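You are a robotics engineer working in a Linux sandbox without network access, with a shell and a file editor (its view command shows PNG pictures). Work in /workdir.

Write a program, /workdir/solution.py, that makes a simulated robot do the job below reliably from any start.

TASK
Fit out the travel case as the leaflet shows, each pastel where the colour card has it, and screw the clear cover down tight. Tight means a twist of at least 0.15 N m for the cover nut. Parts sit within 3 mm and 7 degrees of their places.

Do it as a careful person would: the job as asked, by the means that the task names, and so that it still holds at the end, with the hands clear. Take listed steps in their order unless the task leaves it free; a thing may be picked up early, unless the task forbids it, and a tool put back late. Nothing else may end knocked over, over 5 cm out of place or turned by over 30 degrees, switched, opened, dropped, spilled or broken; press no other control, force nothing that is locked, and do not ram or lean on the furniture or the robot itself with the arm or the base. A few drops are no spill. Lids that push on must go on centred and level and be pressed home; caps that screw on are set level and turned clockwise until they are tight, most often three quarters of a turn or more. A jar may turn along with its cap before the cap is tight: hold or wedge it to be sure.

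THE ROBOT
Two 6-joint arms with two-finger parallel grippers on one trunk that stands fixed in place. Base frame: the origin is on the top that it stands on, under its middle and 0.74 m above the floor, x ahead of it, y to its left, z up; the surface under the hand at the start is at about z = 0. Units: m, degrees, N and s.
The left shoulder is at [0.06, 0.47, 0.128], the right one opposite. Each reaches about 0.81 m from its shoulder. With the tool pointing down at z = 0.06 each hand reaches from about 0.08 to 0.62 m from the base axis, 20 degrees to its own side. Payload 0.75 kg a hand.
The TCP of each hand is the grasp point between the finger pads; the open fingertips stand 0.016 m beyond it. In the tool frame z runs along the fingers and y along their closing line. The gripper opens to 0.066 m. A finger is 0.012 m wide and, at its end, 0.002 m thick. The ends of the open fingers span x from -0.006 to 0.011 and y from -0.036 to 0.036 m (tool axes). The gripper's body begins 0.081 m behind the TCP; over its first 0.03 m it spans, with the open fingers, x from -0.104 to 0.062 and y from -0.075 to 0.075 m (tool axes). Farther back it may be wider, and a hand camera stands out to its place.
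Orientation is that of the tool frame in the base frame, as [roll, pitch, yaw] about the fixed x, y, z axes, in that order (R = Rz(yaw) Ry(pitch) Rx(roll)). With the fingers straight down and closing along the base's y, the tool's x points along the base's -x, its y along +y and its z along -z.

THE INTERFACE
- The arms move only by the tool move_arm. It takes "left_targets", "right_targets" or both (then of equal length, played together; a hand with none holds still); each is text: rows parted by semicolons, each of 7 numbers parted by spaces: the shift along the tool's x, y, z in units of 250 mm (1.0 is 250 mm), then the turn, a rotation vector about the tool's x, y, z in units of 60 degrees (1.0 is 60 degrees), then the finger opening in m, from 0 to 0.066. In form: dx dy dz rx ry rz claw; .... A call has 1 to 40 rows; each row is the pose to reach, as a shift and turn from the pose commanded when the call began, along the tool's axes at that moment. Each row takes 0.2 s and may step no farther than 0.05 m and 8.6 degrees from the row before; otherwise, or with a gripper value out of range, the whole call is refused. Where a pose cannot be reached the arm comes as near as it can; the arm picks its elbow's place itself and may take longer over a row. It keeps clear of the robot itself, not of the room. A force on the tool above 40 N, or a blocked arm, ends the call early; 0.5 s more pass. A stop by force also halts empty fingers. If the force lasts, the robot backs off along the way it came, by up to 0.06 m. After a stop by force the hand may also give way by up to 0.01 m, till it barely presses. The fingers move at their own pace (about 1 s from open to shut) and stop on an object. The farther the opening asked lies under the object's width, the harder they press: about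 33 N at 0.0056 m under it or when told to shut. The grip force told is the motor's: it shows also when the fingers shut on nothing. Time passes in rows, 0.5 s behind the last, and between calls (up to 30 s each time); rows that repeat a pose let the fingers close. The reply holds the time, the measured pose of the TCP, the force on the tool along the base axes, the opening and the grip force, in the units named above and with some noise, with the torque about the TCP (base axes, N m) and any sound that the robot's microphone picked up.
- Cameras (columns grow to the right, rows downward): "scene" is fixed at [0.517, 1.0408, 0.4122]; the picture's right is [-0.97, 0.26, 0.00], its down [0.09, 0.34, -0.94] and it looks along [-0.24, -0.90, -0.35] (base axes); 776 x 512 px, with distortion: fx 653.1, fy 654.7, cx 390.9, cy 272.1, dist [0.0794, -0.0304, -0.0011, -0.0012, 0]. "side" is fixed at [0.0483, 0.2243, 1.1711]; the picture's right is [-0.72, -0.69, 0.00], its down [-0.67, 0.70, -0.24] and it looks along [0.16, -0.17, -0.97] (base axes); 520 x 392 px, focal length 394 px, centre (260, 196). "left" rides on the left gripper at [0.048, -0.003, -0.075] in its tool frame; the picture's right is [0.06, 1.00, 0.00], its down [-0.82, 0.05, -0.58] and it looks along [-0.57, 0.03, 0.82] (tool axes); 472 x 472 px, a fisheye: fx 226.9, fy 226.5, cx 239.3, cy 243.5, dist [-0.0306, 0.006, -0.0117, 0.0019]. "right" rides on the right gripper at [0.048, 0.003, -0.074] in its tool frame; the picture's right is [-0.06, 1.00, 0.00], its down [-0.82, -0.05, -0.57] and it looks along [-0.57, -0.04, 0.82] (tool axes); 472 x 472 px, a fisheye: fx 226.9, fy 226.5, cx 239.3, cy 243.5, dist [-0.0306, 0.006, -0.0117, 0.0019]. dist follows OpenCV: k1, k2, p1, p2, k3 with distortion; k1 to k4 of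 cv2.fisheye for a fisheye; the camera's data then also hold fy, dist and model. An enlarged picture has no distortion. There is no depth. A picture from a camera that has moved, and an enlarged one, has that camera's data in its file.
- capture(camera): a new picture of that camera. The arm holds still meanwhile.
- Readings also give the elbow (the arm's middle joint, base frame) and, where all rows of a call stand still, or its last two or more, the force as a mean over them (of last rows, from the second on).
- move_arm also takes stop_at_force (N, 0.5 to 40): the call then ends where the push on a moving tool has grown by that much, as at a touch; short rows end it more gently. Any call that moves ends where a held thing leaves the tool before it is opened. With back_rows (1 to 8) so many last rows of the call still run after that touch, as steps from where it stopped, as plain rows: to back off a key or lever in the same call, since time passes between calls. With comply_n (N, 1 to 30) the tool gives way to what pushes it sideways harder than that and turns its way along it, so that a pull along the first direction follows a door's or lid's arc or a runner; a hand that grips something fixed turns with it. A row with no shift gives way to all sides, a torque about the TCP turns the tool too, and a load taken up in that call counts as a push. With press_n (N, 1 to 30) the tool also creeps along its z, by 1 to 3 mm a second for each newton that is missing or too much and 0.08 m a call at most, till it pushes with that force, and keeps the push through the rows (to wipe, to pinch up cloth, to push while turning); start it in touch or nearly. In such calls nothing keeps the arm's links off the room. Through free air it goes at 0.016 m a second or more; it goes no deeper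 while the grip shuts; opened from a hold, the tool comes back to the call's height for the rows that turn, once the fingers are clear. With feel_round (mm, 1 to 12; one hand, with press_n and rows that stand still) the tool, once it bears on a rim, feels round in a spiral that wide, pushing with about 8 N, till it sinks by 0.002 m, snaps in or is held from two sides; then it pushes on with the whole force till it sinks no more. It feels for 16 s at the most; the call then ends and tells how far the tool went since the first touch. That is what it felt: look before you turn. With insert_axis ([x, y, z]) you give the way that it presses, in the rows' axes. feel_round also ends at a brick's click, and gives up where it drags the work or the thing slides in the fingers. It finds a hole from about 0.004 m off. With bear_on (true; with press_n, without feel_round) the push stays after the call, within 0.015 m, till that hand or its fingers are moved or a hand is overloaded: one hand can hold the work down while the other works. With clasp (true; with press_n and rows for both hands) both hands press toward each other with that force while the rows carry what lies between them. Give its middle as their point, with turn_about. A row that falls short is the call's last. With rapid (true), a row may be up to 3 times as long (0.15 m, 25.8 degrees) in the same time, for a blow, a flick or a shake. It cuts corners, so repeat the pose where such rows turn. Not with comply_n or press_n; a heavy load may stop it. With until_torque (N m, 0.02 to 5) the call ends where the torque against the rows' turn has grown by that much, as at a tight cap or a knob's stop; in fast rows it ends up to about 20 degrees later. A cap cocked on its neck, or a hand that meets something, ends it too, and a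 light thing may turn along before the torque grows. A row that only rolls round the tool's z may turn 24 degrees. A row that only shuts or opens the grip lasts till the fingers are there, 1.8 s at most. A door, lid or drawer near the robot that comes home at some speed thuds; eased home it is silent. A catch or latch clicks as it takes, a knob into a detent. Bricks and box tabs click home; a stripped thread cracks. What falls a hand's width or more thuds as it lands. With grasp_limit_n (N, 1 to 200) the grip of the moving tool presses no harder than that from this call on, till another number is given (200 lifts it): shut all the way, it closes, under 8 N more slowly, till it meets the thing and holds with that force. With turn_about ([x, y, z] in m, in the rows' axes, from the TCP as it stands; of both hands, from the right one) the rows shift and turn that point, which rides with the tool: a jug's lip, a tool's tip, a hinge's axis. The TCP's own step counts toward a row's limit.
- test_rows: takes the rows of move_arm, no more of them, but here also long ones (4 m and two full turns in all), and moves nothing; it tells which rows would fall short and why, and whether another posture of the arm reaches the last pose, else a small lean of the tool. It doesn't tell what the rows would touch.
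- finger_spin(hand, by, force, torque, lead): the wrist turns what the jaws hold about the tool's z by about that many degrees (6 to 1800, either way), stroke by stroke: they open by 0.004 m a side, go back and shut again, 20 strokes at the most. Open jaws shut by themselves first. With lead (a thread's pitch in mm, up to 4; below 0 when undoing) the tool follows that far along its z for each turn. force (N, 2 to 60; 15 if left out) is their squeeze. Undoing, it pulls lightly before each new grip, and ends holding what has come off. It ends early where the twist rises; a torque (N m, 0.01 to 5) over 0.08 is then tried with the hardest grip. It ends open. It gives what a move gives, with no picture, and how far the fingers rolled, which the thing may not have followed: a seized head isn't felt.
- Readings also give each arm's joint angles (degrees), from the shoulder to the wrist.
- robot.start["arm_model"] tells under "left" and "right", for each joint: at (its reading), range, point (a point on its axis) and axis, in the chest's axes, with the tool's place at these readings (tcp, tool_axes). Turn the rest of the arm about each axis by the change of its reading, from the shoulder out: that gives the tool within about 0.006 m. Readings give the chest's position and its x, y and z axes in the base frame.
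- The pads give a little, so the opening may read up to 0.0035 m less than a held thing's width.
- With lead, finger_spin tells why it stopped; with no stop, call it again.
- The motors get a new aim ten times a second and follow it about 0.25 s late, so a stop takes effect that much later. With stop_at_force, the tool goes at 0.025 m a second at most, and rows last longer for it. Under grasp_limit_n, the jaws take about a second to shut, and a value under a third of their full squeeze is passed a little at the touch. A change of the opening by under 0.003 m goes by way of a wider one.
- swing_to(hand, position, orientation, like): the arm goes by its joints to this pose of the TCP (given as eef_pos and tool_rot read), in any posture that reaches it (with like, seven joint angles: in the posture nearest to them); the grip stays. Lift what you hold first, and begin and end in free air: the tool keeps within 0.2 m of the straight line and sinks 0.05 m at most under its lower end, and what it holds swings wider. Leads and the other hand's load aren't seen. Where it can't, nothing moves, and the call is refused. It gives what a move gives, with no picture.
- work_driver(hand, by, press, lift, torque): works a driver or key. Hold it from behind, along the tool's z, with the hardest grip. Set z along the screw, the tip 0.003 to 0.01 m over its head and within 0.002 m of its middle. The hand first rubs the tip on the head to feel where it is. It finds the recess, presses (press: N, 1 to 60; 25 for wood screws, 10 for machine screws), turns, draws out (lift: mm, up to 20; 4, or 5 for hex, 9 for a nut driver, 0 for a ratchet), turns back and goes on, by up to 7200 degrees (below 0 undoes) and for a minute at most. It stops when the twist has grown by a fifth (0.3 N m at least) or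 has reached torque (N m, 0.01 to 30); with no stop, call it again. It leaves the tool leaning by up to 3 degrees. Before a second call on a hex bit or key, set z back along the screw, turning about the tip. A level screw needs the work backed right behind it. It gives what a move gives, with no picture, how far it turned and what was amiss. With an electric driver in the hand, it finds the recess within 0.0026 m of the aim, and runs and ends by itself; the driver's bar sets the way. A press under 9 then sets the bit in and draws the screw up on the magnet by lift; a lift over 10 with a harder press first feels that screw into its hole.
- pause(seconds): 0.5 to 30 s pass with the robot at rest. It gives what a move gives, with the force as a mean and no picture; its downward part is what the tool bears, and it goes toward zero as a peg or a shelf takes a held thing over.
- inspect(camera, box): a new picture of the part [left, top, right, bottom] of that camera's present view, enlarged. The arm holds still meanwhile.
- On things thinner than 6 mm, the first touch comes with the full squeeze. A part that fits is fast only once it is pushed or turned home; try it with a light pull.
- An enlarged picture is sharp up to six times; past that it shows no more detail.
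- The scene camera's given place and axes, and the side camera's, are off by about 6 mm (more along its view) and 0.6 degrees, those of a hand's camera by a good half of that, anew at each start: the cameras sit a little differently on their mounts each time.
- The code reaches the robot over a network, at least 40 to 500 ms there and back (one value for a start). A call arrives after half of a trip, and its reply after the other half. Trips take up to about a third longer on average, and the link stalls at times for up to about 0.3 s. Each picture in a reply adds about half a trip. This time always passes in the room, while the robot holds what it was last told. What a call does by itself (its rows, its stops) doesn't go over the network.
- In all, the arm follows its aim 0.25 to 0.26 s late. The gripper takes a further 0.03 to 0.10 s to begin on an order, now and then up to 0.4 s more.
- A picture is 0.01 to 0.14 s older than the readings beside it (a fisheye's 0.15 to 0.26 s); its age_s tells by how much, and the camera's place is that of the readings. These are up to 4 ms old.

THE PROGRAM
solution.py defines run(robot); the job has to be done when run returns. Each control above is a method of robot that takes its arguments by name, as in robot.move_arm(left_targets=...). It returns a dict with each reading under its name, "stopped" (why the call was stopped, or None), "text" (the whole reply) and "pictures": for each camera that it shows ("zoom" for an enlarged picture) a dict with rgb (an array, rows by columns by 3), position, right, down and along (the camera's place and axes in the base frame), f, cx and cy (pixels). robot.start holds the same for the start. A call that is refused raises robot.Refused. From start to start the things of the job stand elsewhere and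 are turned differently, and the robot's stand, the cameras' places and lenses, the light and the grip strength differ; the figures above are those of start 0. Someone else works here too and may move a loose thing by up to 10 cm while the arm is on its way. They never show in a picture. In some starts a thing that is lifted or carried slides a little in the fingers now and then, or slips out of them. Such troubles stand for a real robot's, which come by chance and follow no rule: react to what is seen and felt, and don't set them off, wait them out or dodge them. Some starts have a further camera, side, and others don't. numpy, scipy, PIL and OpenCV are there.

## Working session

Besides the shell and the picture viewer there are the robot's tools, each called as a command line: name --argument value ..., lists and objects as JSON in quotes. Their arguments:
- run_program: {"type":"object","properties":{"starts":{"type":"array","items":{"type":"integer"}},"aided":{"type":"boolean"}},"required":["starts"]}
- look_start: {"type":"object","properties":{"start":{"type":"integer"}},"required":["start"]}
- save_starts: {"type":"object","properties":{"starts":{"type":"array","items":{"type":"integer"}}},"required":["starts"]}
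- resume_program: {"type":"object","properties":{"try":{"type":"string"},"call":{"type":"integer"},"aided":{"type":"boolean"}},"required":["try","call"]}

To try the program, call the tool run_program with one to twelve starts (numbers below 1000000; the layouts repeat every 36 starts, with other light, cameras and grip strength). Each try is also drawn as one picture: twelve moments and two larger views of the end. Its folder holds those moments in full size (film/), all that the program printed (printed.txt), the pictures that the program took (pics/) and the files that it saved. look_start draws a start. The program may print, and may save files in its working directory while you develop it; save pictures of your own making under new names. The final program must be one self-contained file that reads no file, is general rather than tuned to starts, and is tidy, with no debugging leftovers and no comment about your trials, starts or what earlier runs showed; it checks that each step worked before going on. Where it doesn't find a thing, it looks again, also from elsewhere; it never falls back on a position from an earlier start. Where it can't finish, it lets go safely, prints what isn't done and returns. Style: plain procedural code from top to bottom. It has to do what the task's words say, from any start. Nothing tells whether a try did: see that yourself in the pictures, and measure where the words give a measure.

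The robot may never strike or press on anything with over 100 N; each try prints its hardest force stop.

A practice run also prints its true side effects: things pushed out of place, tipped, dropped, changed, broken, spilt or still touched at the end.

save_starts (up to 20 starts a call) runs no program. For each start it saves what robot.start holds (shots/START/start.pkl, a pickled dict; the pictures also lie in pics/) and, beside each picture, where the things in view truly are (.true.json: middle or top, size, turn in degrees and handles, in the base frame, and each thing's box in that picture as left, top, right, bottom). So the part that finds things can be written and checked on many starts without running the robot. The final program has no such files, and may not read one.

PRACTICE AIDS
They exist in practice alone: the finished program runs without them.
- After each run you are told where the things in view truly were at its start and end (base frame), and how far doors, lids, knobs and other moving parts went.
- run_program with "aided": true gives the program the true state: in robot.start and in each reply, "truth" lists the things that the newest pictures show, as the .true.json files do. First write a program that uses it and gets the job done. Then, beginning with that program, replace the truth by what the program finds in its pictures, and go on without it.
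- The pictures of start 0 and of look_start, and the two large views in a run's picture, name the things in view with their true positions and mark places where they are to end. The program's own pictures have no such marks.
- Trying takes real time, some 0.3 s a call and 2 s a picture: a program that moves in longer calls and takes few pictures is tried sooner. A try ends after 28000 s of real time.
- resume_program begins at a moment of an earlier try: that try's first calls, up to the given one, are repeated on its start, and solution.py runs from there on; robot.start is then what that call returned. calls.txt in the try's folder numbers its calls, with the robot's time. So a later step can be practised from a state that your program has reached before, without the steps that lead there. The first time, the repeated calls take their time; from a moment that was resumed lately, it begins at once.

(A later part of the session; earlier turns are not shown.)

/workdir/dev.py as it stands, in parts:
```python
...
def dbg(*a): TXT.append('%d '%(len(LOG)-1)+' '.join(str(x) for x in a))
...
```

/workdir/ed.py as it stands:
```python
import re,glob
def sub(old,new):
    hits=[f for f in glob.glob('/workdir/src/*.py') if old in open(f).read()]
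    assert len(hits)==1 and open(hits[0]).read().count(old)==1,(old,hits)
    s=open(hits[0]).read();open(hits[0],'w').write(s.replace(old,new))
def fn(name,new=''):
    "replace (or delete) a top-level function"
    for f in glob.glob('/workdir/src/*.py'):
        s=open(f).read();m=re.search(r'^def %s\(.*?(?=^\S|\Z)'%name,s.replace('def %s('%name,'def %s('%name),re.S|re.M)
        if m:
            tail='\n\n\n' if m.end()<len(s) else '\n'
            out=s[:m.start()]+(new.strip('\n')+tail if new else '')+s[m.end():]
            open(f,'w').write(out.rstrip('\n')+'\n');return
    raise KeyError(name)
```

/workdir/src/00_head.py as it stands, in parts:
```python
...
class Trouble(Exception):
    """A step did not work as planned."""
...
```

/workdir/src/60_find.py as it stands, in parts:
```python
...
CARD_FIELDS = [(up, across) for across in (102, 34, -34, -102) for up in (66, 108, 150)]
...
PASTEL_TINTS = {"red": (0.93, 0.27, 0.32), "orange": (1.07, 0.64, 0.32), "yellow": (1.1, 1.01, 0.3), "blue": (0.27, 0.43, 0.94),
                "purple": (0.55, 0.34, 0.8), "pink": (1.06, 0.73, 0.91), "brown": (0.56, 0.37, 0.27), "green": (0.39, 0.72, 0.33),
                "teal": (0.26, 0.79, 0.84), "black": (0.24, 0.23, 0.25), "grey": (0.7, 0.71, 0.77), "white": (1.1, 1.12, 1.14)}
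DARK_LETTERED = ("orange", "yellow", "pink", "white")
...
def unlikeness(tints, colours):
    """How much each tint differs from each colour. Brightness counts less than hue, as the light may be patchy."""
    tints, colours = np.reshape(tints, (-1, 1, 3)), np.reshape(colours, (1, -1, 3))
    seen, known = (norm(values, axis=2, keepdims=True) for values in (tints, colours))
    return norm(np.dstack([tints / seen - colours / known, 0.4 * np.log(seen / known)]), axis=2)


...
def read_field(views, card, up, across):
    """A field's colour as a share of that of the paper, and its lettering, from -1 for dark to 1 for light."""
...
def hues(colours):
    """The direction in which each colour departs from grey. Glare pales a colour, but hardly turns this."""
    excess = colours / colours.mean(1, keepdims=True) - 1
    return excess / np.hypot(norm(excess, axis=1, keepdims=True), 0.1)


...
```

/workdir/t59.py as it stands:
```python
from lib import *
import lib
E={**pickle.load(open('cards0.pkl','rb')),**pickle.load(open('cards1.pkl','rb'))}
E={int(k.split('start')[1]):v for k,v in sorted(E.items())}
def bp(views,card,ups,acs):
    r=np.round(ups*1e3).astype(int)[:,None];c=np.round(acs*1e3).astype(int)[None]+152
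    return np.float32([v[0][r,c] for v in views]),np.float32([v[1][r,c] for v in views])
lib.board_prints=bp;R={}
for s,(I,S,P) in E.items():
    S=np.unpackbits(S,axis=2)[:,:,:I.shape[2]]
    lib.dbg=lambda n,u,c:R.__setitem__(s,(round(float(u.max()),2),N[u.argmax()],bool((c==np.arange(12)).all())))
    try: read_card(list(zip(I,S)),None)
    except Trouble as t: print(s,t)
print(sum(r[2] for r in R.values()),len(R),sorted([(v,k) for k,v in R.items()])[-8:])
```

```bash
cd /workdir && cat src/80_handle.py src/90_job.py
```

```text
# ---------------------------------------------------------------- measuring a part from close by

def look_at(world, arm, thing):
    """Find the thing's pose anew from above it."""
    view, kind = look(arm), thing["kind"]
    doubt = spread([4, 4, 0.7], [0.3, 0.3, 3 if kind == "divider" else 8])
    guesses = [(0, 0)] if kind == "divider" else [(0, 0), *ring_edges(8 * MM, 0, 4)[:, :2]]
    seen = max((recognise([view], kind, thing["pose"] @ shift(*guess), doubt) for guess in guesses), key=lambda seen: seen["evidence"])
    dbg_fit(kind, [view], SHAPE[kind], {"count": 0, "share": seen["evidence"], "pose": seen["pose"]}, thing["pose"]); dbg("   colour", seen.get("colour"))  #D
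    if seen["evidence"] < 0.6:
        world["vacant"].append(thing["pose"])
        raise Trouble(f"the {kind} is not where it was")
    if kind == "cover":
        seen["pose"] = flat(*seen["pose"][:3, 3], yaw_of(thing["pose"]))
    thing.update(seen, colour=(seen["colour"] + thing.get("colour", seen["colour"])) / 2)


def zoom_in(view, kind, pose):
    size = SIZE[MARK[kind]]
    return look_closely(view, apply(pose, size * [0, 0, 0.7]), 0.5 * size[0] + 10 * MM)


def case_as_seen(world, view, kind, pose):
    """The case's pose in a view in which a part at this pose hides some of it."""
    seen = sight_case(world, masked(view, [points_on(MARK[kind], pose)]), world["case"], spread(2, 0.5), (4,))
    return world["case"] if seen is None else seen


def side_view(world, arm, case, pose):
    """What the other hand sees of the divider that this one holds at the pose. The case's edges place its camera."""
    other = other_arm(world, arm)
    other["opening"] = OPEN
    post = within_reach(other, down(pose[0, 3], pose[1, 3] + 0.28 * other["side"], 0.15, -90 * DEG * other["side"], 15 * DEG))
    follow(other, way_through(other, [tool_of(other), post]))
    view = look_closely(look(other), np.r_[case[0, 3], pose[1, 3], CASE_TOP], 0.085)
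    view = masked(view, [apply(tool_of(arm), body) for body in hand_bodies(arm["width"])])
    fit = fit_pose([masked(view, [points_on("divider", pose)])], case_shape(world), case, spread(2, 0.3), (14, 4))
    dbg_fit("sidecase", [view], case_shape(world), fit, case)  #D
    return [{**view, "camera": case @ inv(fit["pose"]) @ view["camera"]}] if fit["share"] > 0.4 else []


def fit_load(arm, view, more=()):
    """Find how the thing lies in the fingers, between which it can slide and swivel."""
    thing = arm["load"]
    kind, expected = thing["kind"], view["tool"] @ thing["gripped"]
    closing = abs(thing["gripped"][1, :3])
    if kind == "pastel":
        views, doubt = [view], spread(2.5 - 2.2 * closing, 0.4 + 1.6 * closing)
        fits = [fit_pose(views, SHAPE[kind], expected @ shift(z=slid * MM), doubt, searches)
                for slid in (0, -5, 4) for searches in ((15, 5), (4,))]
        fit = max(fits, key=lambda fit: fit["share"] + contrast(view, fit["pose"], kind) - norm((fit["pose"] - expected)[:3, 3]) / 0.05)
    else:
        views = [zoom_in(view, kind, expected), *more]
        doubt = spread([4, 0.1, 3], [0.05, 5, 0.3]) if kind == "divider" else spread(2.5 - 2 * closing, 1.5 + 3 * closing)
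        fit = fit_pose(views, SHAPE[kind], expected, doubt, (48, 14, 5))
    for view in views: dbg_fit("held " + kind, [view], SHAPE[kind], fit, expected)  #D
    if fit["share"] > 0.4:
        thing["held"] = inv(tool_of(arm)) @ fit["pose"]


def resting_poses(kind):
    """How a thing may come to rest at its seat: home, or with an end or a side or all of it on the rim."""
    rows = {"pastel": [(4, 0, 3.4, 0, 8), (7, 0, 3.4, 0, 8), (10, 0, 3.4, 0, 8), (0, 3, 3.5, 26, 0), (0, 6, 6, 0, 0)],
            "divider": [(0, 0, 6, 0, 5), (2, 0, 11.5, 0, 10.5), (0, 2, 23, 0, 0)],
            "cover": [(0, 0, 8.5, 0, 3.5), (2, 0, 17, 0, 0)], "nut": [(0, 0, z, 0, 0) for z in (3, 6, 14)]}[kind]
    middle = shift(z=SIZE[kind][2] / 2)
    return [np.eye(4)] + [middle @ twist(spread([side * x, side * y, z], [side * roll, -side * pitch, 0])) @ inv(middle)
                          for x, y, z, roll, pitch in rows for side in (1, -1)]


def look_at_seat(world, arm, thing, seat):
    """Find the pose of a thing that was set on its seat, from above and then aslant across its length, which tells
    heights. The case's edges place the camera while no cover lies on them. Gives the shift and the turn from the seat."""
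    kind, goal = thing["kind"], world["case"] @ seat
    views = [look(arm)]
    arm["opening"], yaw = OPEN, -90 * DEG * arm["side"] * (kind == "divider")
    travel(world, arm, within_reach(arm, flat(*goal[:2, 3], 0, yaw) @ down(-0.03, 0, TRAVEL_HEIGHT, 0, 20 * DEG)))
    views.append(look(arm))
    if kind != "nut":
        views = [{**view, "camera": world["case"] @ inv(case_as_seen(world, view, kind, goal)) @ view["camera"]} for view in views]
    boxes = np.concatenate([CASE_BOXES, *world["fitted"].values()])
    fits = [fit_pose(views, lambda eye: unhidden(SHAPE[kind](eye), boxes, eye, seat @ rest), goal @ rest, spread(1, 1.2), (4,))
            for rest in resting_poses(kind)]
    fit = max(fits, key=lambda fit: fit["share"])
    for view in views: dbg_fit("seated " + kind + str([round(float(f["share"]), 2) for f in (fits[0], max(fits[1:], key=lambda f: f["share"]))]), [view], SHAPE[kind], fit, goal)  #D
    if fit["share"] < 0.45:
        raise Trouble(f"the {kind} is not at its place")
    thing["pose"] = fit["pose"]
    dbg("SEAT", kind, round(fit["share"], 2), untwist(inv(goal) @ fit["pose"]) * U)  #D
    return np.split(untwist(inv(goal) @ fit["pose"]), 2)


# ---------------------------------------------------------------- taking up and setting down

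SQUEEZE = {"divider": 200, "pastel": 14, "cover": 200, "nut": 20}
ENTRY = {"divider": 23 * MM, "pastel": 6 * MM, "cover": 17 * MM, "nut": 14 * MM}
PLAY = {"divider": 0.6 * MM, "pastel": 1.2 * MM, "cover": 1.2 * MM, "nut": 0.8 * MM}
HOME = {"divider": 8 * MM, "pastel": 4 * MM, "cover": 5 * MM, "nut": 9.5 * MM}
HOVER = {"divider": 36 * MM, "pastel": 25 * MM, "cover": 31 * MM, "nut": 28 * MM}


def take_off_list(things, thing):
    things[:] = [other for other in things if other is not thing]


def reach_around(arm, thing, grip):
    arm["opening"] = grip["opening"]
    glide(arm, shift(z=22 * MM) @ thing["pose"] @ grip["approach"])
    if lower(arm, inv(grip["approach"]), thing["pose"], 10 * MM, 4 * MM) > 3 * MM:
        arm["setbacks"].append(tool_of(arm))
        raise Trouble(f"the fingers don't get around the {thing['kind']}")


def take_up(world, arm, thing, grip):
    kind, held = thing["kind"], inv(grip["tool"])
    reach_around(arm, thing, grip)
    set_fingers(arm, 0, SQUEEZE[kind])
    dbg("width", arm["width"])  #D
    if not -4 * MM < arm["width"] - grip["width"] < 2 * MM or arm["width"] < 2 * MM:
        set_fingers(arm, min(max(grip["opening"], arm["width"] + 6 * MM), OPEN))
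        world["vacant"].append(thing["pose"])
        raise Trouble(f"the fingers missed the {kind}")
    take_off_list(world["loose"], thing)
    arm["load"] = thing
    held[[0, 2], 3] = (inv(tool_of(arm)) @ thing["pose"])[[0, 2], 3]
    thing.update(gripped=held, held=held, grip=grip)
    if in_case(world, thing["pose"]):
        lift_out(arm, ENTRY[kind])
    elif kind == "cover":
        draw_clear(world, arm)


def let_go(world, arm):
    thing, arm["load"] = arm["load"], None
    thing["pose"] = tool_of(arm) @ thing["held"]
    world["loose"].append(thing)
    set_fingers(arm, thing["grip"]["opening"])
    rise(arm)


def lay_down(world, arm, spot):
    """Lay what the hand holds on a free spot of the table, or back where it was."""
    thing = arm["load"]
    travel(world, arm, shift(z=18 * MM) @ spot @ inv(thing["held"]))
    if thing["kind"] != "divider":
        fit_load(arm, look(arm))
    if lower(arm, thing["held"], spot, 2 * MM, 3 * MM) > 7 * MM and spot is not thing["pose"]:
        arm["setbacks"].append(tool_of(arm))
        raise Trouble("something lies in the way")
    let_go(world, arm)
    thing["pose"] = level(thing["pose"], spot[2, 3])


def insert(world, arm, seat):
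    """Line up what the hand holds with its seat, a pose in the case's frame, and lower it home."""
    thing = arm["load"]
    kind, goal = thing["kind"], world["case"] @ seat
    for along in (0, MM, -MM) if kind == "pastel" else [0] * 6:
        travel(world, arm, shift(z=HOVER[kind]) @ goal @ inv(thing["held"]))
        view, pose = look(arm), tool_of(arm) @ thing["held"]
        case = case_as_seen(world, view, kind, pose)
        fit_load(arm, view, side_view(world, arm, case, pose) if kind == "divider" else [])
        goal = case @ seat @ shift(along)
        off = untwist(inv(goal) @ tool_of(arm) @ thing["held"])
        dbg("line up", off * U)  #D
        if norm(off[3:5]) > 3 * DEG:
            continue
        left = lower(arm, thing["held"], goal, ENTRY[kind], PLAY[kind], SIZE[kind][0])
        dbg("LEFT", kind, round(left / MM, 1))  #D
        if left < HOME[kind] and (kind != "nut" or left > 2 * MM):
            return
        lift_out(arm, ENTRY[kind] - left)
    raise Trouble(f"the {kind} does not go home")


# ---------------------------------------------------------------- screwing

PITCH, STROKE_END, TIGHT = 1 * MM, 155 * DEG, 0.15
AROUND_NUT = SIZE["nut"][0] + 14 * MM


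def shut_on_nut(arm, squeeze):
    set_fingers(arm, 0, squeeze)
    if arm["width"] < SIZE["nut"][0] - 3 * MM:
        raise Trouble("the fingers missed the nut")
    return tool_of(arm)


def tighten(arm, centre):
    """Turn a snug nut on in small steps, gripping it hard anew as the fingers slip, well past the twist that is asked,
    as the readings are rough. Gives the twist, beyond the wrist's own friction, that it bore in three readings."""
    idle, twists = [], [0, 0]
    for along_pads in np.array([2.5, 0, -0.5, 1, 0, -0.5]) * MM:
        steer(arm, shift(*-along_pads * tool_of(arm)[:3, 0]) @ centre)
        for _ in range(2):
            roll(arm, 4 * DEG, 5)
            idle.append(arm["twist"])
        start = shut_on_nut(arm, 200)
        for _ in range(10):
            roll(arm, 4 * DEG, 5)
            twists.append(arm["twist"])
            borne = sorted(twists)[-3] - np.mean(idle)
            if borne > 1.7 * TIGHT or apart(tool_of(arm), start) > 3 * MM:
                break
        dbg("TWISTS", LOG[-1][2][arm["name"] + "_grasp_force"], round(borne, 2), round(tool_of(arm)[2, 3] / MM, 1), (inv(tool_of(arm)) @ centre)[:2, 3] / MM, round(np.mean(idle), 2), np.array(twists[-1 - _:]) - np.mean(idle))  #D
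        set_fingers(arm, AROUND_NUT)
        if not 0.6 * TIGHT < borne < 1.7 * TIGHT:
            break
    return borne


def turn_home(arm, centre):
    """Turn the nut between the fingers down, stroke by stroke, and tighten it once it seems snug. Tells whether it got tight."""
    for stroke in range(12):
        shut_on_nut(arm, SQUEEZE["nut"])
        by = STROKE_END - joints(arm, arm["reading"])[5]
        try:
            roll(arm, by, 8.4, PITCH * by / (2 * np.pi), until_torque=0.1)
            centre, snug = level(tool_of(arm), centre[2, 3]), stroke > 8
        except Trouble:
            snug = True
        dbg("stroke", tool_of(arm)[:3, 3] / MM, arm["width"], arm["twist"], arm["push"])  #D
        relief = 0.5 * MM * max(arm["push"], 0)
        set_fingers(arm, AROUND_NUT)
        if snug:
            steer(arm, centre)
        roll(arm, -STROKE_END - joints(arm, arm["reading"])[5], 22, -relief)
        if snug and tighten(arm, centre) > 1.3 * TIGHT:
            return True
        steer(arm, centre)
    return False


def screw_down(world, arm, seat):
    """Screw down the nut that the hand has set on its stud, with the fingertips well above the cover. Tells whether it
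    was felt to be tight and seen to lie on the cover."""
    nut, arm["load"] = arm["load"], None
    hold = world["case"] @ seat @ shift(z=4 * MM)
    tool = hold @ nut["grip"]["tool"]
    for attempt in range(3):
        if attempt:
            reach_around(arm, {**nut, "pose": hold}, nut["grip"])
        try:
            tight = turn_home(arm, level(tool_of(arm), tool[2, 3]))
        except Trouble:
            tight = False
            set_fingers(arm, AROUND_NUT)
        travel(world, arm, raised(tool))
        off, _ = look_at_seat(world, arm, nut, seat)
        if norm(off[:2]) > 4 * MM:
            raise Trouble("the nut is not on its stud")
        if tight and off[2] < 3.2 * MM:
            return True
    return False
# ---------------------------------------------------------------- the job

def list_places():
    """The places to fill, in the leaflet's order, with their poses in the case's frame."""
    places = [{"kind": "divider", "name": f"divider {k + 1}", "seat": flat(0, y, SLOT_FLOOR)} for k, y in enumerate(SLOT_Y)]
    places += [{"kind": "pastel", "name": f"pastel {k % 3 + 1} of bay {k // 3 + 1}", "field": k,
                "seat": flat(x, y, POCKET_FLOOR, np.pi / 2)} for k, (y, x) in enumerate(itertools.product(BAY_Y, ROW_X))]
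    places += [{"kind": "cover", "name": "the cover", "seat": flat(0, 0, CASE_TOP, np.pi / 2)}]
    return places + [{"kind": "nut", "name": f"nut {k + 1}", "seat": flat(0, y, CASE_TOP + SIZE["cover"][2])} for k, y in enumerate(STUD_Y)]


def plan(world, thing, place):
    """The arm, the grip and the goal for the thing's next move, and whether that is its last."""
    room, kind = obstacles(world, thing), thing["kind"]
    goals = [world["case"] @ place["seat"] @ turn("z", yaw * DEG) for yaw in range(0, 360, 30 if kind == "nut" else 180)]
    firsts, lasts = holds(world, room, kind, thing["pose"]), holds(world, room, kind, goals[0])
    direct = direct_move(room, [hold for hold in firsts if hold[2]["fits"]], goals)
    by_table = move_by_table(world, room, firsts, [hold for hold in lasts if hold[2]["fits"]]) if direct[0] > 3 else [np.inf]
    dbg("PLAN", place["name"], round(direct[0], 1), round(by_table[0], 1))  #D
    if min(direct[0], by_table[0]) == np.inf:
        raise Trouble(f"no grip takes the {kind} to its place")
    return (*direct[1:], True) if direct[0] < by_table[0] + 2.5 else (*by_table[1:], False)


def check_seat(world, arm, thing, seat):
    """Tells whether the thing sits at its place. If it doesn't, it stays among the loose things."""
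    off, tilt = look_at_seat(world, arm, thing, seat)
    return norm(off * [0.6, 0.6, 1]) < 2.6 * MM and norm(tilt) < 5.5 * DEG


def advance(world, place):
    """Move the part for this place once. Tells whether it is home now."""
    for arm in world["arms"]:
        if arm["load"]:
            lay_down(world, arm, arm["load"]["pose"])
    for change in LOOKOUT_CHANGES:
        if not world["stock taken"] or not choices(world, place):
            take_stock(world, look_around(world, change))
    if not choices(world, place):
        raise Stuck(f"the {place['kind']} is nowhere in sight")
    thing = min(choices(world, place), key=lambda thing: apart(thing["pose"], world["case"] @ place["seat"]))
    arm, grip, goal, last = plan(world, thing, place)
    arm["opening"] = max(grip["opening"], 0.04)
    travel(world, arm, raised(thing["pose"] @ grip["approach"], 0.075))
    if not in_case(world, thing["pose"]):
        look_at(world, arm, thing)
    blocked = effort(obstacles(world, thing), arm, thing["pose"] @ grip["approach"], grip["opening"]) == np.inf
    if blocked or all(other is not thing for other in choices(world, place)):
        dbg("TROUBLE plan anew", blocked)  #D
        return False
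    take_up(world, arm, thing, grip)
    if not last:
        lay_down(world, arm, goal)
        return False
    seat = inv(world["case"]) @ goal
    try:
        insert(world, arm, seat)
    except Dropped:
        # What leaves the fingers right over its seat may have fallen home, and is checked like any other part.
        dbg("TROUBLE dropped in insert", apart(tool_of(arm) @ thing["held"], goal))  #D
        if apart(tool_of(arm) @ thing["held"], goal) > 12 * MM:
            raise
    if thing["kind"] == "nut":
        if not screw_down(world, arm, seat):
            print(f"Not done for certain: {place['name']} is on its stud, but may not be tight.")
    else:
        let_go(world, arm)
        if not check_seat(world, arm, thing, seat):
            dbg("TROUBLE not seated")  #D
            return False
    corners = points_on(MARK[thing["kind"]], place["seat"])
    world["fitted"][place["name"]] = np.r_[np.c_[corners.min(0) - MM, corners.max(0) + MM].ravel(), 0][None]
    take_off_list(world["loose"], thing)
    return True


def fill(world, place):
    """Fill a place. After any trouble the table is looked over again."""
    reason = "it does not sit right"
    for _ in range(10):
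        try:
            if advance(world, place):
                return
        except (Trouble, world["refused"]) as trouble:
            dbg("TROUBLE", trouble)  #D
            reason, world["stock taken"] = trouble, False
            for arm in world["arms"]:
                if arm["load"] and isinstance(trouble, Dropped):
                    dbg("DROPPED", (tool_of(arm) @ arm["load"]["held"])[:3, 3] / MM, arm["load"]["pose"][:3, 3] / MM, arm["width"])  #D
                    world["loose"].append(arm["load"])
                    arm["load"] = None
                    KEEP.setdefault("drop", []).append(slim(look(arm)))  #D
    raise Stuck(reason)


def run(robot):
    world = {"arms": [new_arm(name, robot) for name in ("left", "right")], "to do": list_places(), "fitted": {}, "vacant": [],
             "refused": robot.Refused}
    for arm in world["arms"]:
        note(arm, robot.start)
        lose_step(arm)
    try:
        for arm in world["arms"][::-1]:
            swing(arm, resting_pose(arm))
        get_bearings(world)
        while world["to do"]:
            fill(world, world["to do"][0])
            world["to do"].pop(0)
    except (Trouble, Stuck, robot.Refused) as trouble:
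        print(f"Stopped: {trouble}. Not done: {', '.join(place['name'] for place in world['to do'])}.")
    for arm in world["arms"]:
        try:
            if arm["load"]:
                lay_down(world, arm, arm["load"]["pose"])
            park(arm)
        except (Trouble, robot.Refused) as trouble:
            print(f"The {arm['name']} hand could not get clear: {trouble}.")
```

```bash
cd /workdir && python3 - <<'E'
from ed import *
fn('read_card','''
def read_card(views, card):
    """The pastel's tint that each field of the card stands for."""
    readings = np.array([read_field(views, card, *field) for field in CARD_FIELDS])
    colours, lettering, tints = readings[:, :3], readings[:, 3:], np.array([*PASTEL_TINTS.values()])
    unlike = unlikeness(colours, tints)
    other_hue = norm(hues(colours)[:, None] - hues(tints), axis=2)
    other_lettering = lettering - [-1 if name in DARK_LETTERED else 1 for name in PASTEL_TINTS]
    fields, chosen = linear_sum_assignment(unlike ** 2 + (0.5 * other_hue) ** 2 + (0.3 * other_lettering) ** 2)
    dbg("CARD", unlike[fields, chosen], chosen)  #D
    if unlike[fields, chosen].max() > 0.5:
        raise Trouble("the card's colours are unclear")
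    return tints[chosen]
''')
E
python3 t59.py; cat src/30_motion.py src/20_arm.py
```

```text
94 94 [((0.17, 'black', True), 3026), ((0.18, 'brown', True), 61), ((0.19, 'black', True), 19), ((0.19, 'black', True), 5044), ((0.22, 'yellow', True), 23767), ((0.24, 'yellow', True), 20911), ((0.34, 'yellow', True), 27373), ((0.35, 'yellow', True), 84)]
# ---------------------------------------------------------------- moving

OPEN = 0.066
SAG = np.array([0, 1.65, 0.65, 0, 0, 0]) * DEG
STICTION = np.array([0.27, 0.55, 0.38, 0.05, 0.07, 0.27]) * DEG
TRAVEL_HEIGHT = 0.088


def note(arm, reply):
    name = arm["name"]
    arm["reading"] = shift(*reply[name + "_eef_pos"])
    arm["reading"][:3, :3] = Rotation.from_euler("xyz", reply[name + "_tool_rot"], degrees=True).as_matrix()
    arm["width"] = reply[name + "_grip_width"]
    arm["push"] = reply.get(name + "_mean force", reply[name + "_force"])[2]
    arm["twist"] = reply[name + "_torque"][2]
    return reply


def tool_of(arm):
    return true_pose(arm, arm["reading"])


def slack_after(arm, command):
    """How far each joint trails through its stiction, once this command has followed the present one."""
    return np.clip(arm["slack"] + joints(arm, command) - joints(arm, arm["command"]), -STICTION, STICTION)


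def send(arm, commands, **options):
    """Play commanded poses, and raise Trouble where the robot stops early or falls short."""
    for first in range(0, len(commands), 40):
        part = commands[first:first + 40]
        rows = [[*untwist(inv(arm["command"]) @ pose) / spread(250, 60), arm["opening"]] for pose in part]
        targets = {arm["name"] + "_targets": ";".join(" ".join(f"{value:.6f}" for value in row) for row in rows)}
        reply = note(arm, arm["robot"].move_arm(**targets, **options))
        for pose in part:
            arm["slack"], arm["command"] = slack_after(arm, pose), pose
        failure = reply["stopped"] or "the arm can't reach there" * ("out of reach" in reply["text"])
        if failure:
            arm["setbacks"].append(tool_of(arm))
            lose_step(arm)
        if arm["load"] and (arm["width"] < arm["load"]["grip"]["width"] / 2 or "left the tool" in failure):
            raise Dropped(f"the {arm['load']['kind']} slipped out of the fingers")
        if failure:
            raise Trouble(failure)


def command_for(arm, q, slack):
    """The command that holds the joints at these readings."""
    return tool_pose(arm, q - SAG * loads(q) + slack)


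def lose_step(arm):
    """Once the robot has moved by itself, its command is known only roughly till the next swing."""
    arm["slack"], arm["in step"] = np.zeros(6), False
    arm["command"] = command_for(arm, joints(arm, arm["reading"]), 0)


def swing(arm, pose):
    """Give the arm an absolute command, which the rows that follow build on."""
    command = command_for(arm, joints(arm, reading_for(arm, pose)), arm["slack"])
    angles = Rotation.from_matrix(command[:3, :3]).as_euler("xyz", degrees=True)
    reply = note(arm, arm["robot"].swing_to(hand=arm["name"], position=command[:3, 3].tolist(), orientation=angles.tolist()))
    arm["command"], arm["in step"] = command, not reply["stopped"]


def paced(path, step, degrees=7.0):
    """Poses along a path, a function on 0 to 1, that lie at most a step apart."""
    for count in itertools.count(1):
        poses = [path(k / count) for k in range(count + 1)]
        moves = (untwist(inv(a) @ b) for a, b in zip(poses, poses[1:]))
        if all(norm(move[:3]) <= step and norm(move[3:]) <= degrees * DEG for move in moves):
            return poses[1:]


def straight(start, end, step, degrees=7.0):
    move = untwist(inv(start) @ end)
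    return paced(lambda share: start @ twist(move * share), step, degrees)


def by_joints(arm, start, end, step):
    first, last = joints(arm, start), joints(arm, end)
    return paced(lambda share: tool_pose(arm, first + (last - first) * share), step)


def follow(arm, way):
    """Move the tool through these poses, with commands that allow for the sag and the stiction of each joint."""
    q, slack, commands = joints(arm, arm["reading"]), arm["slack"], [arm["command"]]
    unexplained = joints(arm, arm["command"]) - joints(arm, command_for(arm, q, slack))
    for pose in way:
        before, q = q, joints(arm, reading_for(arm, pose))
        slack = np.clip(slack + 8 * (q - before), -STICTION, STICTION)
        unexplained *= np.exp(-2 * norm(q - before))
        commands += straight(commands[-1], command_for(arm, q, slack + unexplained), 0.045, 8.3)
    send(arm, commands[1:] + commands[-1:] * 2)
    dbg("follow", len(way), (tool_of(arm) - way[-1])[:3, 3] / MM, untwist(inv(way[-1]) @ tool_of(arm))[3:] / DEG, unexplained / DEG)  #D


def glide(arm, pose):
    follow(arm, straight(tool_of(arm), pose, 0.01))


def raised(pose, height=TRAVEL_HEIGHT):
    return shift(z=max(height - pose[2, 3], 0)) @ pose


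def rise(arm):
    """Lift the tool straight up, and bring the arm in step there if that is needed."""
    if tool_of(arm)[2, 3] < TRAVEL_HEIGHT - 4 * MM:
        glide(arm, raised(tool_of(arm)))
    if not arm["in step"]:
        swing(arm, shift(z=10 * MM) @ tool_of(arm))


def nudge(arm, move, yaw=0.0):
    """Shift and turn the tool by a little, with a command that first takes up the stiction of each joint."""
    command = arm["command"]
    offset = joints(arm, arm["reading"]) - joints(arm, command) + arm["slack"]
    for _ in range(60):
        reached = tool_pose(arm, joints(arm, command) + offset - slack_after(arm, command))
        command = shift(*0.4 * (move - (reached - arm["reading"])[:3, 3])) @ command
        if yaw:
            command = command @ turn("z", -0.4 * (yaw - yaw_of(reached @ inv(arm["reading"]))))
    send(arm, straight(arm["command"], command, 4 * MM) + [command] * 2)


def steer(arm, goal):
    """Bring the tool back to the goal's position if it has wandered off."""
    for _ in range(3):
        off = (goal - tool_of(arm))[:3, 3]
        if norm(off) > 1.5 * MM:
            nudge(arm, 0.7 * off)


def set_fingers(arm, opening, squeeze=200):
    arm["opening"] = opening
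    send(arm, [arm["command"]] * 4, grasp_limit_n=squeeze)


def roll(arm, by, degrees, sink=0.0, **options):
    """Roll the wrist, so many degrees a row, while the tool sinks. Clockwise is positive."""
    commands = paced(lambda share: arm["command"] @ flat(0, 0, sink * share, by * share), 1, degrees)
    send(arm, commands + commands[-1:], **options)


def lift_out(arm, height):
    """Raise the tool in short steps that keep it plumb, so that what it holds does not bind."""
    goal = shift(z=1.5 * height) @ tool_of(arm)
    for _ in range(12):
        off = (goal - tool_of(arm))[:3, 3]
        if off[2] > 3 * MM:
            nudge(arm, np.r_[0.6 * off[:2], 4 * MM])


def lower(arm, held, goal, entry, play, length=0.0):
    """Lower what the tool holds (a pose in its frame) to the goal in short steps, steering all the way, till it is there
    or bears on something. For the last stretch, the entry, it has only so much play. Gives the height that is left."""
    free_push, wiggles = None, 0
    for _ in range(50):
        part = tool_of(arm) @ held
        off, yaw = (goal - part)[:3, 3], yaw_of(goal @ inv(part))
        above_entry = -off[2] - entry
        held_back = apart(arm["command"], command_for(arm, joints(arm, arm["reading"]), arm["slack"]))
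        dbg("  lower", off / MM, round(yaw / DEG, 2), arm["push"], round(above_entry / MM, 1), "HB", round(held_back / MM, 1))  #D
        if free_push is None or above_entry > 1.5 * MM:
            free_push = np.clip(arm["push"], 1.5, 6)
        if off[2] > -0.15 * play or held_back > 11 * MM:
            break
        if arm["push"] > free_push + 2.5:
            if off[2] > -2 * MM or wiggles == 2 or arm["push"] > 14:
                break
            wiggles += 1
            nudge(arm, np.r_[off[:2], 0])
            continue
        drop = min(max(1.5 * MM, play, 0.4 * above_entry), 0.5 * MM - off[2])
        if -0.5 * MM < above_entry < 2.5 * MM and np.hypot(norm(off[:2]), yaw * length / 2) > 0.7 * play:
            drop = 0.5 * MM
        elif above_entry < -2 * MM:
            drop = min(4 * MM, max(1.2 * MM, -0.6 * off[2]))
        gain = 0.8 if norm(off[:2]) > 1.2 * MM else 0.55
        nudge(arm, np.r_[gain * off[:2], -drop], 0.7 * yaw if abs(yaw) > 0.25 * DEG and above_entry > 0 else 0)
    return -off[2]
# ---------------------------------------------------------------- the arm as a model
# Joints, in radians: waist, shoulder (from upright), elbow, forearm roll, wrist pitch, tool roll.

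UPPER_ARM, FOREARM, HAND = 0.3059, 0.3, 0.19975


def tool_pose(arm, q):
    return (shift(*arm["shoulder"]) @ turn("z", q[0]) @ turn("y", q[1]) @ shift(z=UPPER_ARM) @ turn("y", q[2])
            @ shift(z=FOREARM) @ turn("z", q[3]) @ turn("y", q[4]) @ turn("z", q[5]) @ shift(z=HAND))


def joints(arm, pose):
    x, y, z = pose[:3, 3] - HAND * pose[:3, 2] - arm["shoulder"]
    elbow = np.arccos(np.clip((x * x + y * y + z * z - UPPER_ARM ** 2 - FOREARM ** 2) / (2 * UPPER_ARM * FOREARM), -1, 1))
    waist = np.arctan2(y, x)
    shoulder = np.arctan2(np.hypot(x, y), z) - np.arctan2(FOREARM * np.sin(elbow), UPPER_ARM + FOREARM * np.cos(elbow))
    wrist = turn("y", -shoulder - elbow) @ turn("z", -waist) @ pose
    return np.array([waist, shoulder, elbow, np.arctan2(wrist[1, 2], wrist[0, 2]),
                     np.arccos(np.clip(wrist[2, 2], -1, 1)), np.arctan2(wrist[2, 1], -wrist[2, 0])])


def loads(q):
    """The weight on each joint, as a share of that with the arm stretched out."""
    upper, fore, hand = np.sin([q[1], q[1] + q[2], q[1] + q[2] + q[4]])
    return np.array([0, 0.55 * upper + 0.38 * fore + 0.07 * hand, 0.85 * fore + 0.15 * hand, 0, hand, 0])


def true_pose(arm, reading):
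    """Where the tool really is when the motors read this pose."""
    q = joints(arm, reading)
    errors = arm["errors"]
    return shift(*errors[12:15]) @ tool_pose(arm, q + errors[:6] + errors[6:12] * loads(q))


def reading_for(arm, pose):
    """What the motors read when the tool really is at this pose."""
    errors = arm["errors"]
    q = joints(arm, shift(*-errors[12:15]) @ pose) - errors[:6]
    return tool_pose(arm, q - errors[6:12] * loads(q))


def camera_mount(arm):
    return twist(arm["errors"][15:]) @ arm["mount"]


def new_arm(name, robot):
    """Its errors are six joint offsets, six bends under load, the shift of its base and six of the camera's mount."""
    side = 1 if name == "left" else -1
    return {"name": name, "side": side, "shoulder": np.array([0.06, 0.47 * side, 0.128]), "errors": np.zeros(21),
            "mount": flat(48 * MM, -3 * MM * side, -74.7 * MM, (90 - 3.43 * side) * DEG) @ turn("x", -35.1 * DEG),
            "sightings": [], "setbacks": [], "slack": np.zeros(6), "robot": robot, "opening": OPEN, "load": None, "in step": False}
```

```bash
cd /workdir && for s in 27373 23075 25210; do echo == $s; grep -n "PLAN\|line up\|LEFT\|SEAT\|TROUBLE" runs/041_start$s/dbg.txt | tr -s ' ' | cut -c1-100 | awk '/PLAN pastel/{exit} {print}'; done
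```

```text
== 27373
52:47 PLAN divider 1 0.9 inf
75:65 line up [-1.01 0.09 36.13 0.36 0.02 0.46]
98:86 LEFT divider -0.4
107:92 SEAT divider 1.0 [-0.47 0.4 0.63 -0.21 -0.33 -0.07]
108:92 PLAN divider 2 0.9 inf
130:109 line up [-2.23 -1.28 38.34 0.25 -0.21 0.47]
145:122 LEFT divider 14.1
155:134 line up [-2.68 -0.06 39.95 0.29 7.01 0.07]
165:142 line up [-3.77 -1.7 39.62 0.52 0.6 0.32]
181:156 LEFT divider 9.8
191:170 line up [ 9.41 -0.56 38.53 0.37 10.73 0.59]
201:178 line up [-15.93 -1.81 39.25 0.37 0.76 -0.06]
217:192 LEFT divider 10.1
227:206 line up [ -2.68 -0.39 32.83 0.36 -19.5 -0.11]
228:206 TROUBLE the divider does not go home
260:250 PLAN divider 2 0.9 inf
282:267 line up [-0.76 -1.34 38.26 0.24 -0.47 0.71]
295:278 LEFT divider 17.1
305:289 line up [-2.63 -0.22 40.35 0.19 3.93 0.21]
315:297 line up [-2.33 -0.72 39.97 0.1 0.42 0.04]
331:311 LEFT divider 10.9
341:325 line up [-4.79 -0.9 39.3 0.24 9.61 0.7 ]
351:333 line up [-2.2 0.94 38.06 0.55 0.58 0.07]
369:349 LEFT divider -0.0
378:355 SEAT divider 0.98 [-0.5 0.18 0.75 -0.16 -0.25 -0.02]
379:355 PLAN divider 3 1.1 inf
401:372 line up [ 2. -0.18 35.79 0.26 -0.19 -0.05]
418:387 LEFT divider -0.1
428:394 SEAT divider 0.97 [ 0.41 0.13 2.14 -0.32 -0.66 -0.33]
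== 23075
53:47 PLAN divider 1 0.9 inf
76:65 line up [-0.61 -0.5 35.7 0.34 -0.14 -0.02]
90:77 LEFT divider 16.6
100:88 line up [-2.12 0.17 38.27 0.26 4.38 0.45]
110:96 line up [-2.37 -1.64 37.52 0.11 0.44 0.47]
125:109 LEFT divider 11.5
135:122 line up [-3.44 -0.76 38.7 0.17 9.31 0.4 ]
145:130 line up [-1.28 0.32 38. 0.21 0.56 0.03]
161:144 LEFT divider 19.0
171:154 line up [-2.2 0.06 38.92 0.17 1.64 0.04]
186:167 LEFT divider 5.7
195:173 SEAT divider 0.97 [-0.7 0.42 7.04 0.15 4.78 -0.05]
196:173 TROUBLE not seated
197:173 PLAN divider 1 0.6 inf
218:199 line up [-2.57 1.22 36.56 0.32 0.17 -0.08]
234:213 LEFT divider 10.8
244:227 line up [-3.53 0.01 38.49 -0.01 9.27 0.02]
254:235 line up [-1.69 -0.83 37.5 0.19 0.52 0.27]
271:250 LEFT divider 8.2
281:265 line up [-2.92 -0.23 39.53 0.06 7.69 -0.1 ]
291:273 line up [10.14 -0.2 38.96 0.28 0.22 -0.03]
305:285 LEFT divider 14.7
315:297 line up [-12.26 -0.13 36.89 0.13 -0.88 0.4 ]
333:313 LEFT divider 7.3
343:320 SEAT divider 0.96 [-4.53 0.31 12.48 0.48 10.78 -0.02]
344:320 TROUBLE not seated
345:320 PLAN divider 1 0.6 inf
365:345 line up [ 0.47 -0.17 35.33 0.4 0.04 -0.33]
383:361 LEFT divider -0.3
392:367 SEAT divider 1.0 [-0.35 0.19 0.6 -0.39 -0.25 -0.11]
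393:367 PLAN divider 2 0.9 inf
415:384 line up [ 1.04 0.09 36.93 0.24 -0.37 -0.21]
430:397 LEFT divider -0.4
439:403 SEAT divider 0.99 [-0.36 -0.04 0.53 -0.29 -0.17 -0.01]
440:403 PLAN divider 3 1.1 inf
463:421 line up [ 2.05 0.76 37.79 0.6 -0.39 0.03]
483:439 LEFT divider -0.1
493:446 SEAT divider 1.0 [-0.36 -0.28 0.59 -0.15 -0.17 -0.17]
== 25210
53:47 PLAN divider 1 0.9 inf
77:66 line up [ 0.71 -0.36 34.59 0.46 -0.17 0.52]
93:80 LEFT divider 1.8
102:86 SEAT divider 0.99 [-0.3 -0.05 0.69 -0.43 -0.22 0.17]
103:86 PLAN divider 2 0.9 inf
124:102 line up [-0.33 0.05 34.8 0.38 -0.46 0.56]
143:119 LEFT divider -0.2
152:125 SEAT divider 1.0 [-0.61 0.4 0.49 0.07 -0.15 -0.09]
153:125 PLAN divider 3 1.0 inf
176:143 line up [-0.31 -1.38 37.55 0.72 0.16 0.33]
195:160 LEFT divider 3.8
204:166 SEAT divider 0.96 [ 0.79 0.07 5.21 -0.04 -4.49 -0.2 ]
205:166 TROUBLE not seated
206:166 PLAN divider 3 0.6 inf
225:192 line up [ 1.7 0.35 40.41 0.21 -1.56 0.38]
243:208 LEFT divider 9.9
253:222 line up [-5.95 1.13 29.5 0.77 1.19 0.45]
270:237 LEFT divider 10.8
280:251 line up [ 5. -2.05 43.17 -0.53 -8.87 -0.57]
290:259 line up [ 0.4 1.83 37.42 0.39 0.23 -0.03]
310:277 LEFT divider -0.1
320:284 SEAT divider 1.0 [-0.27 0.16 0.46 -0.25 -0.43 -0.14]
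```

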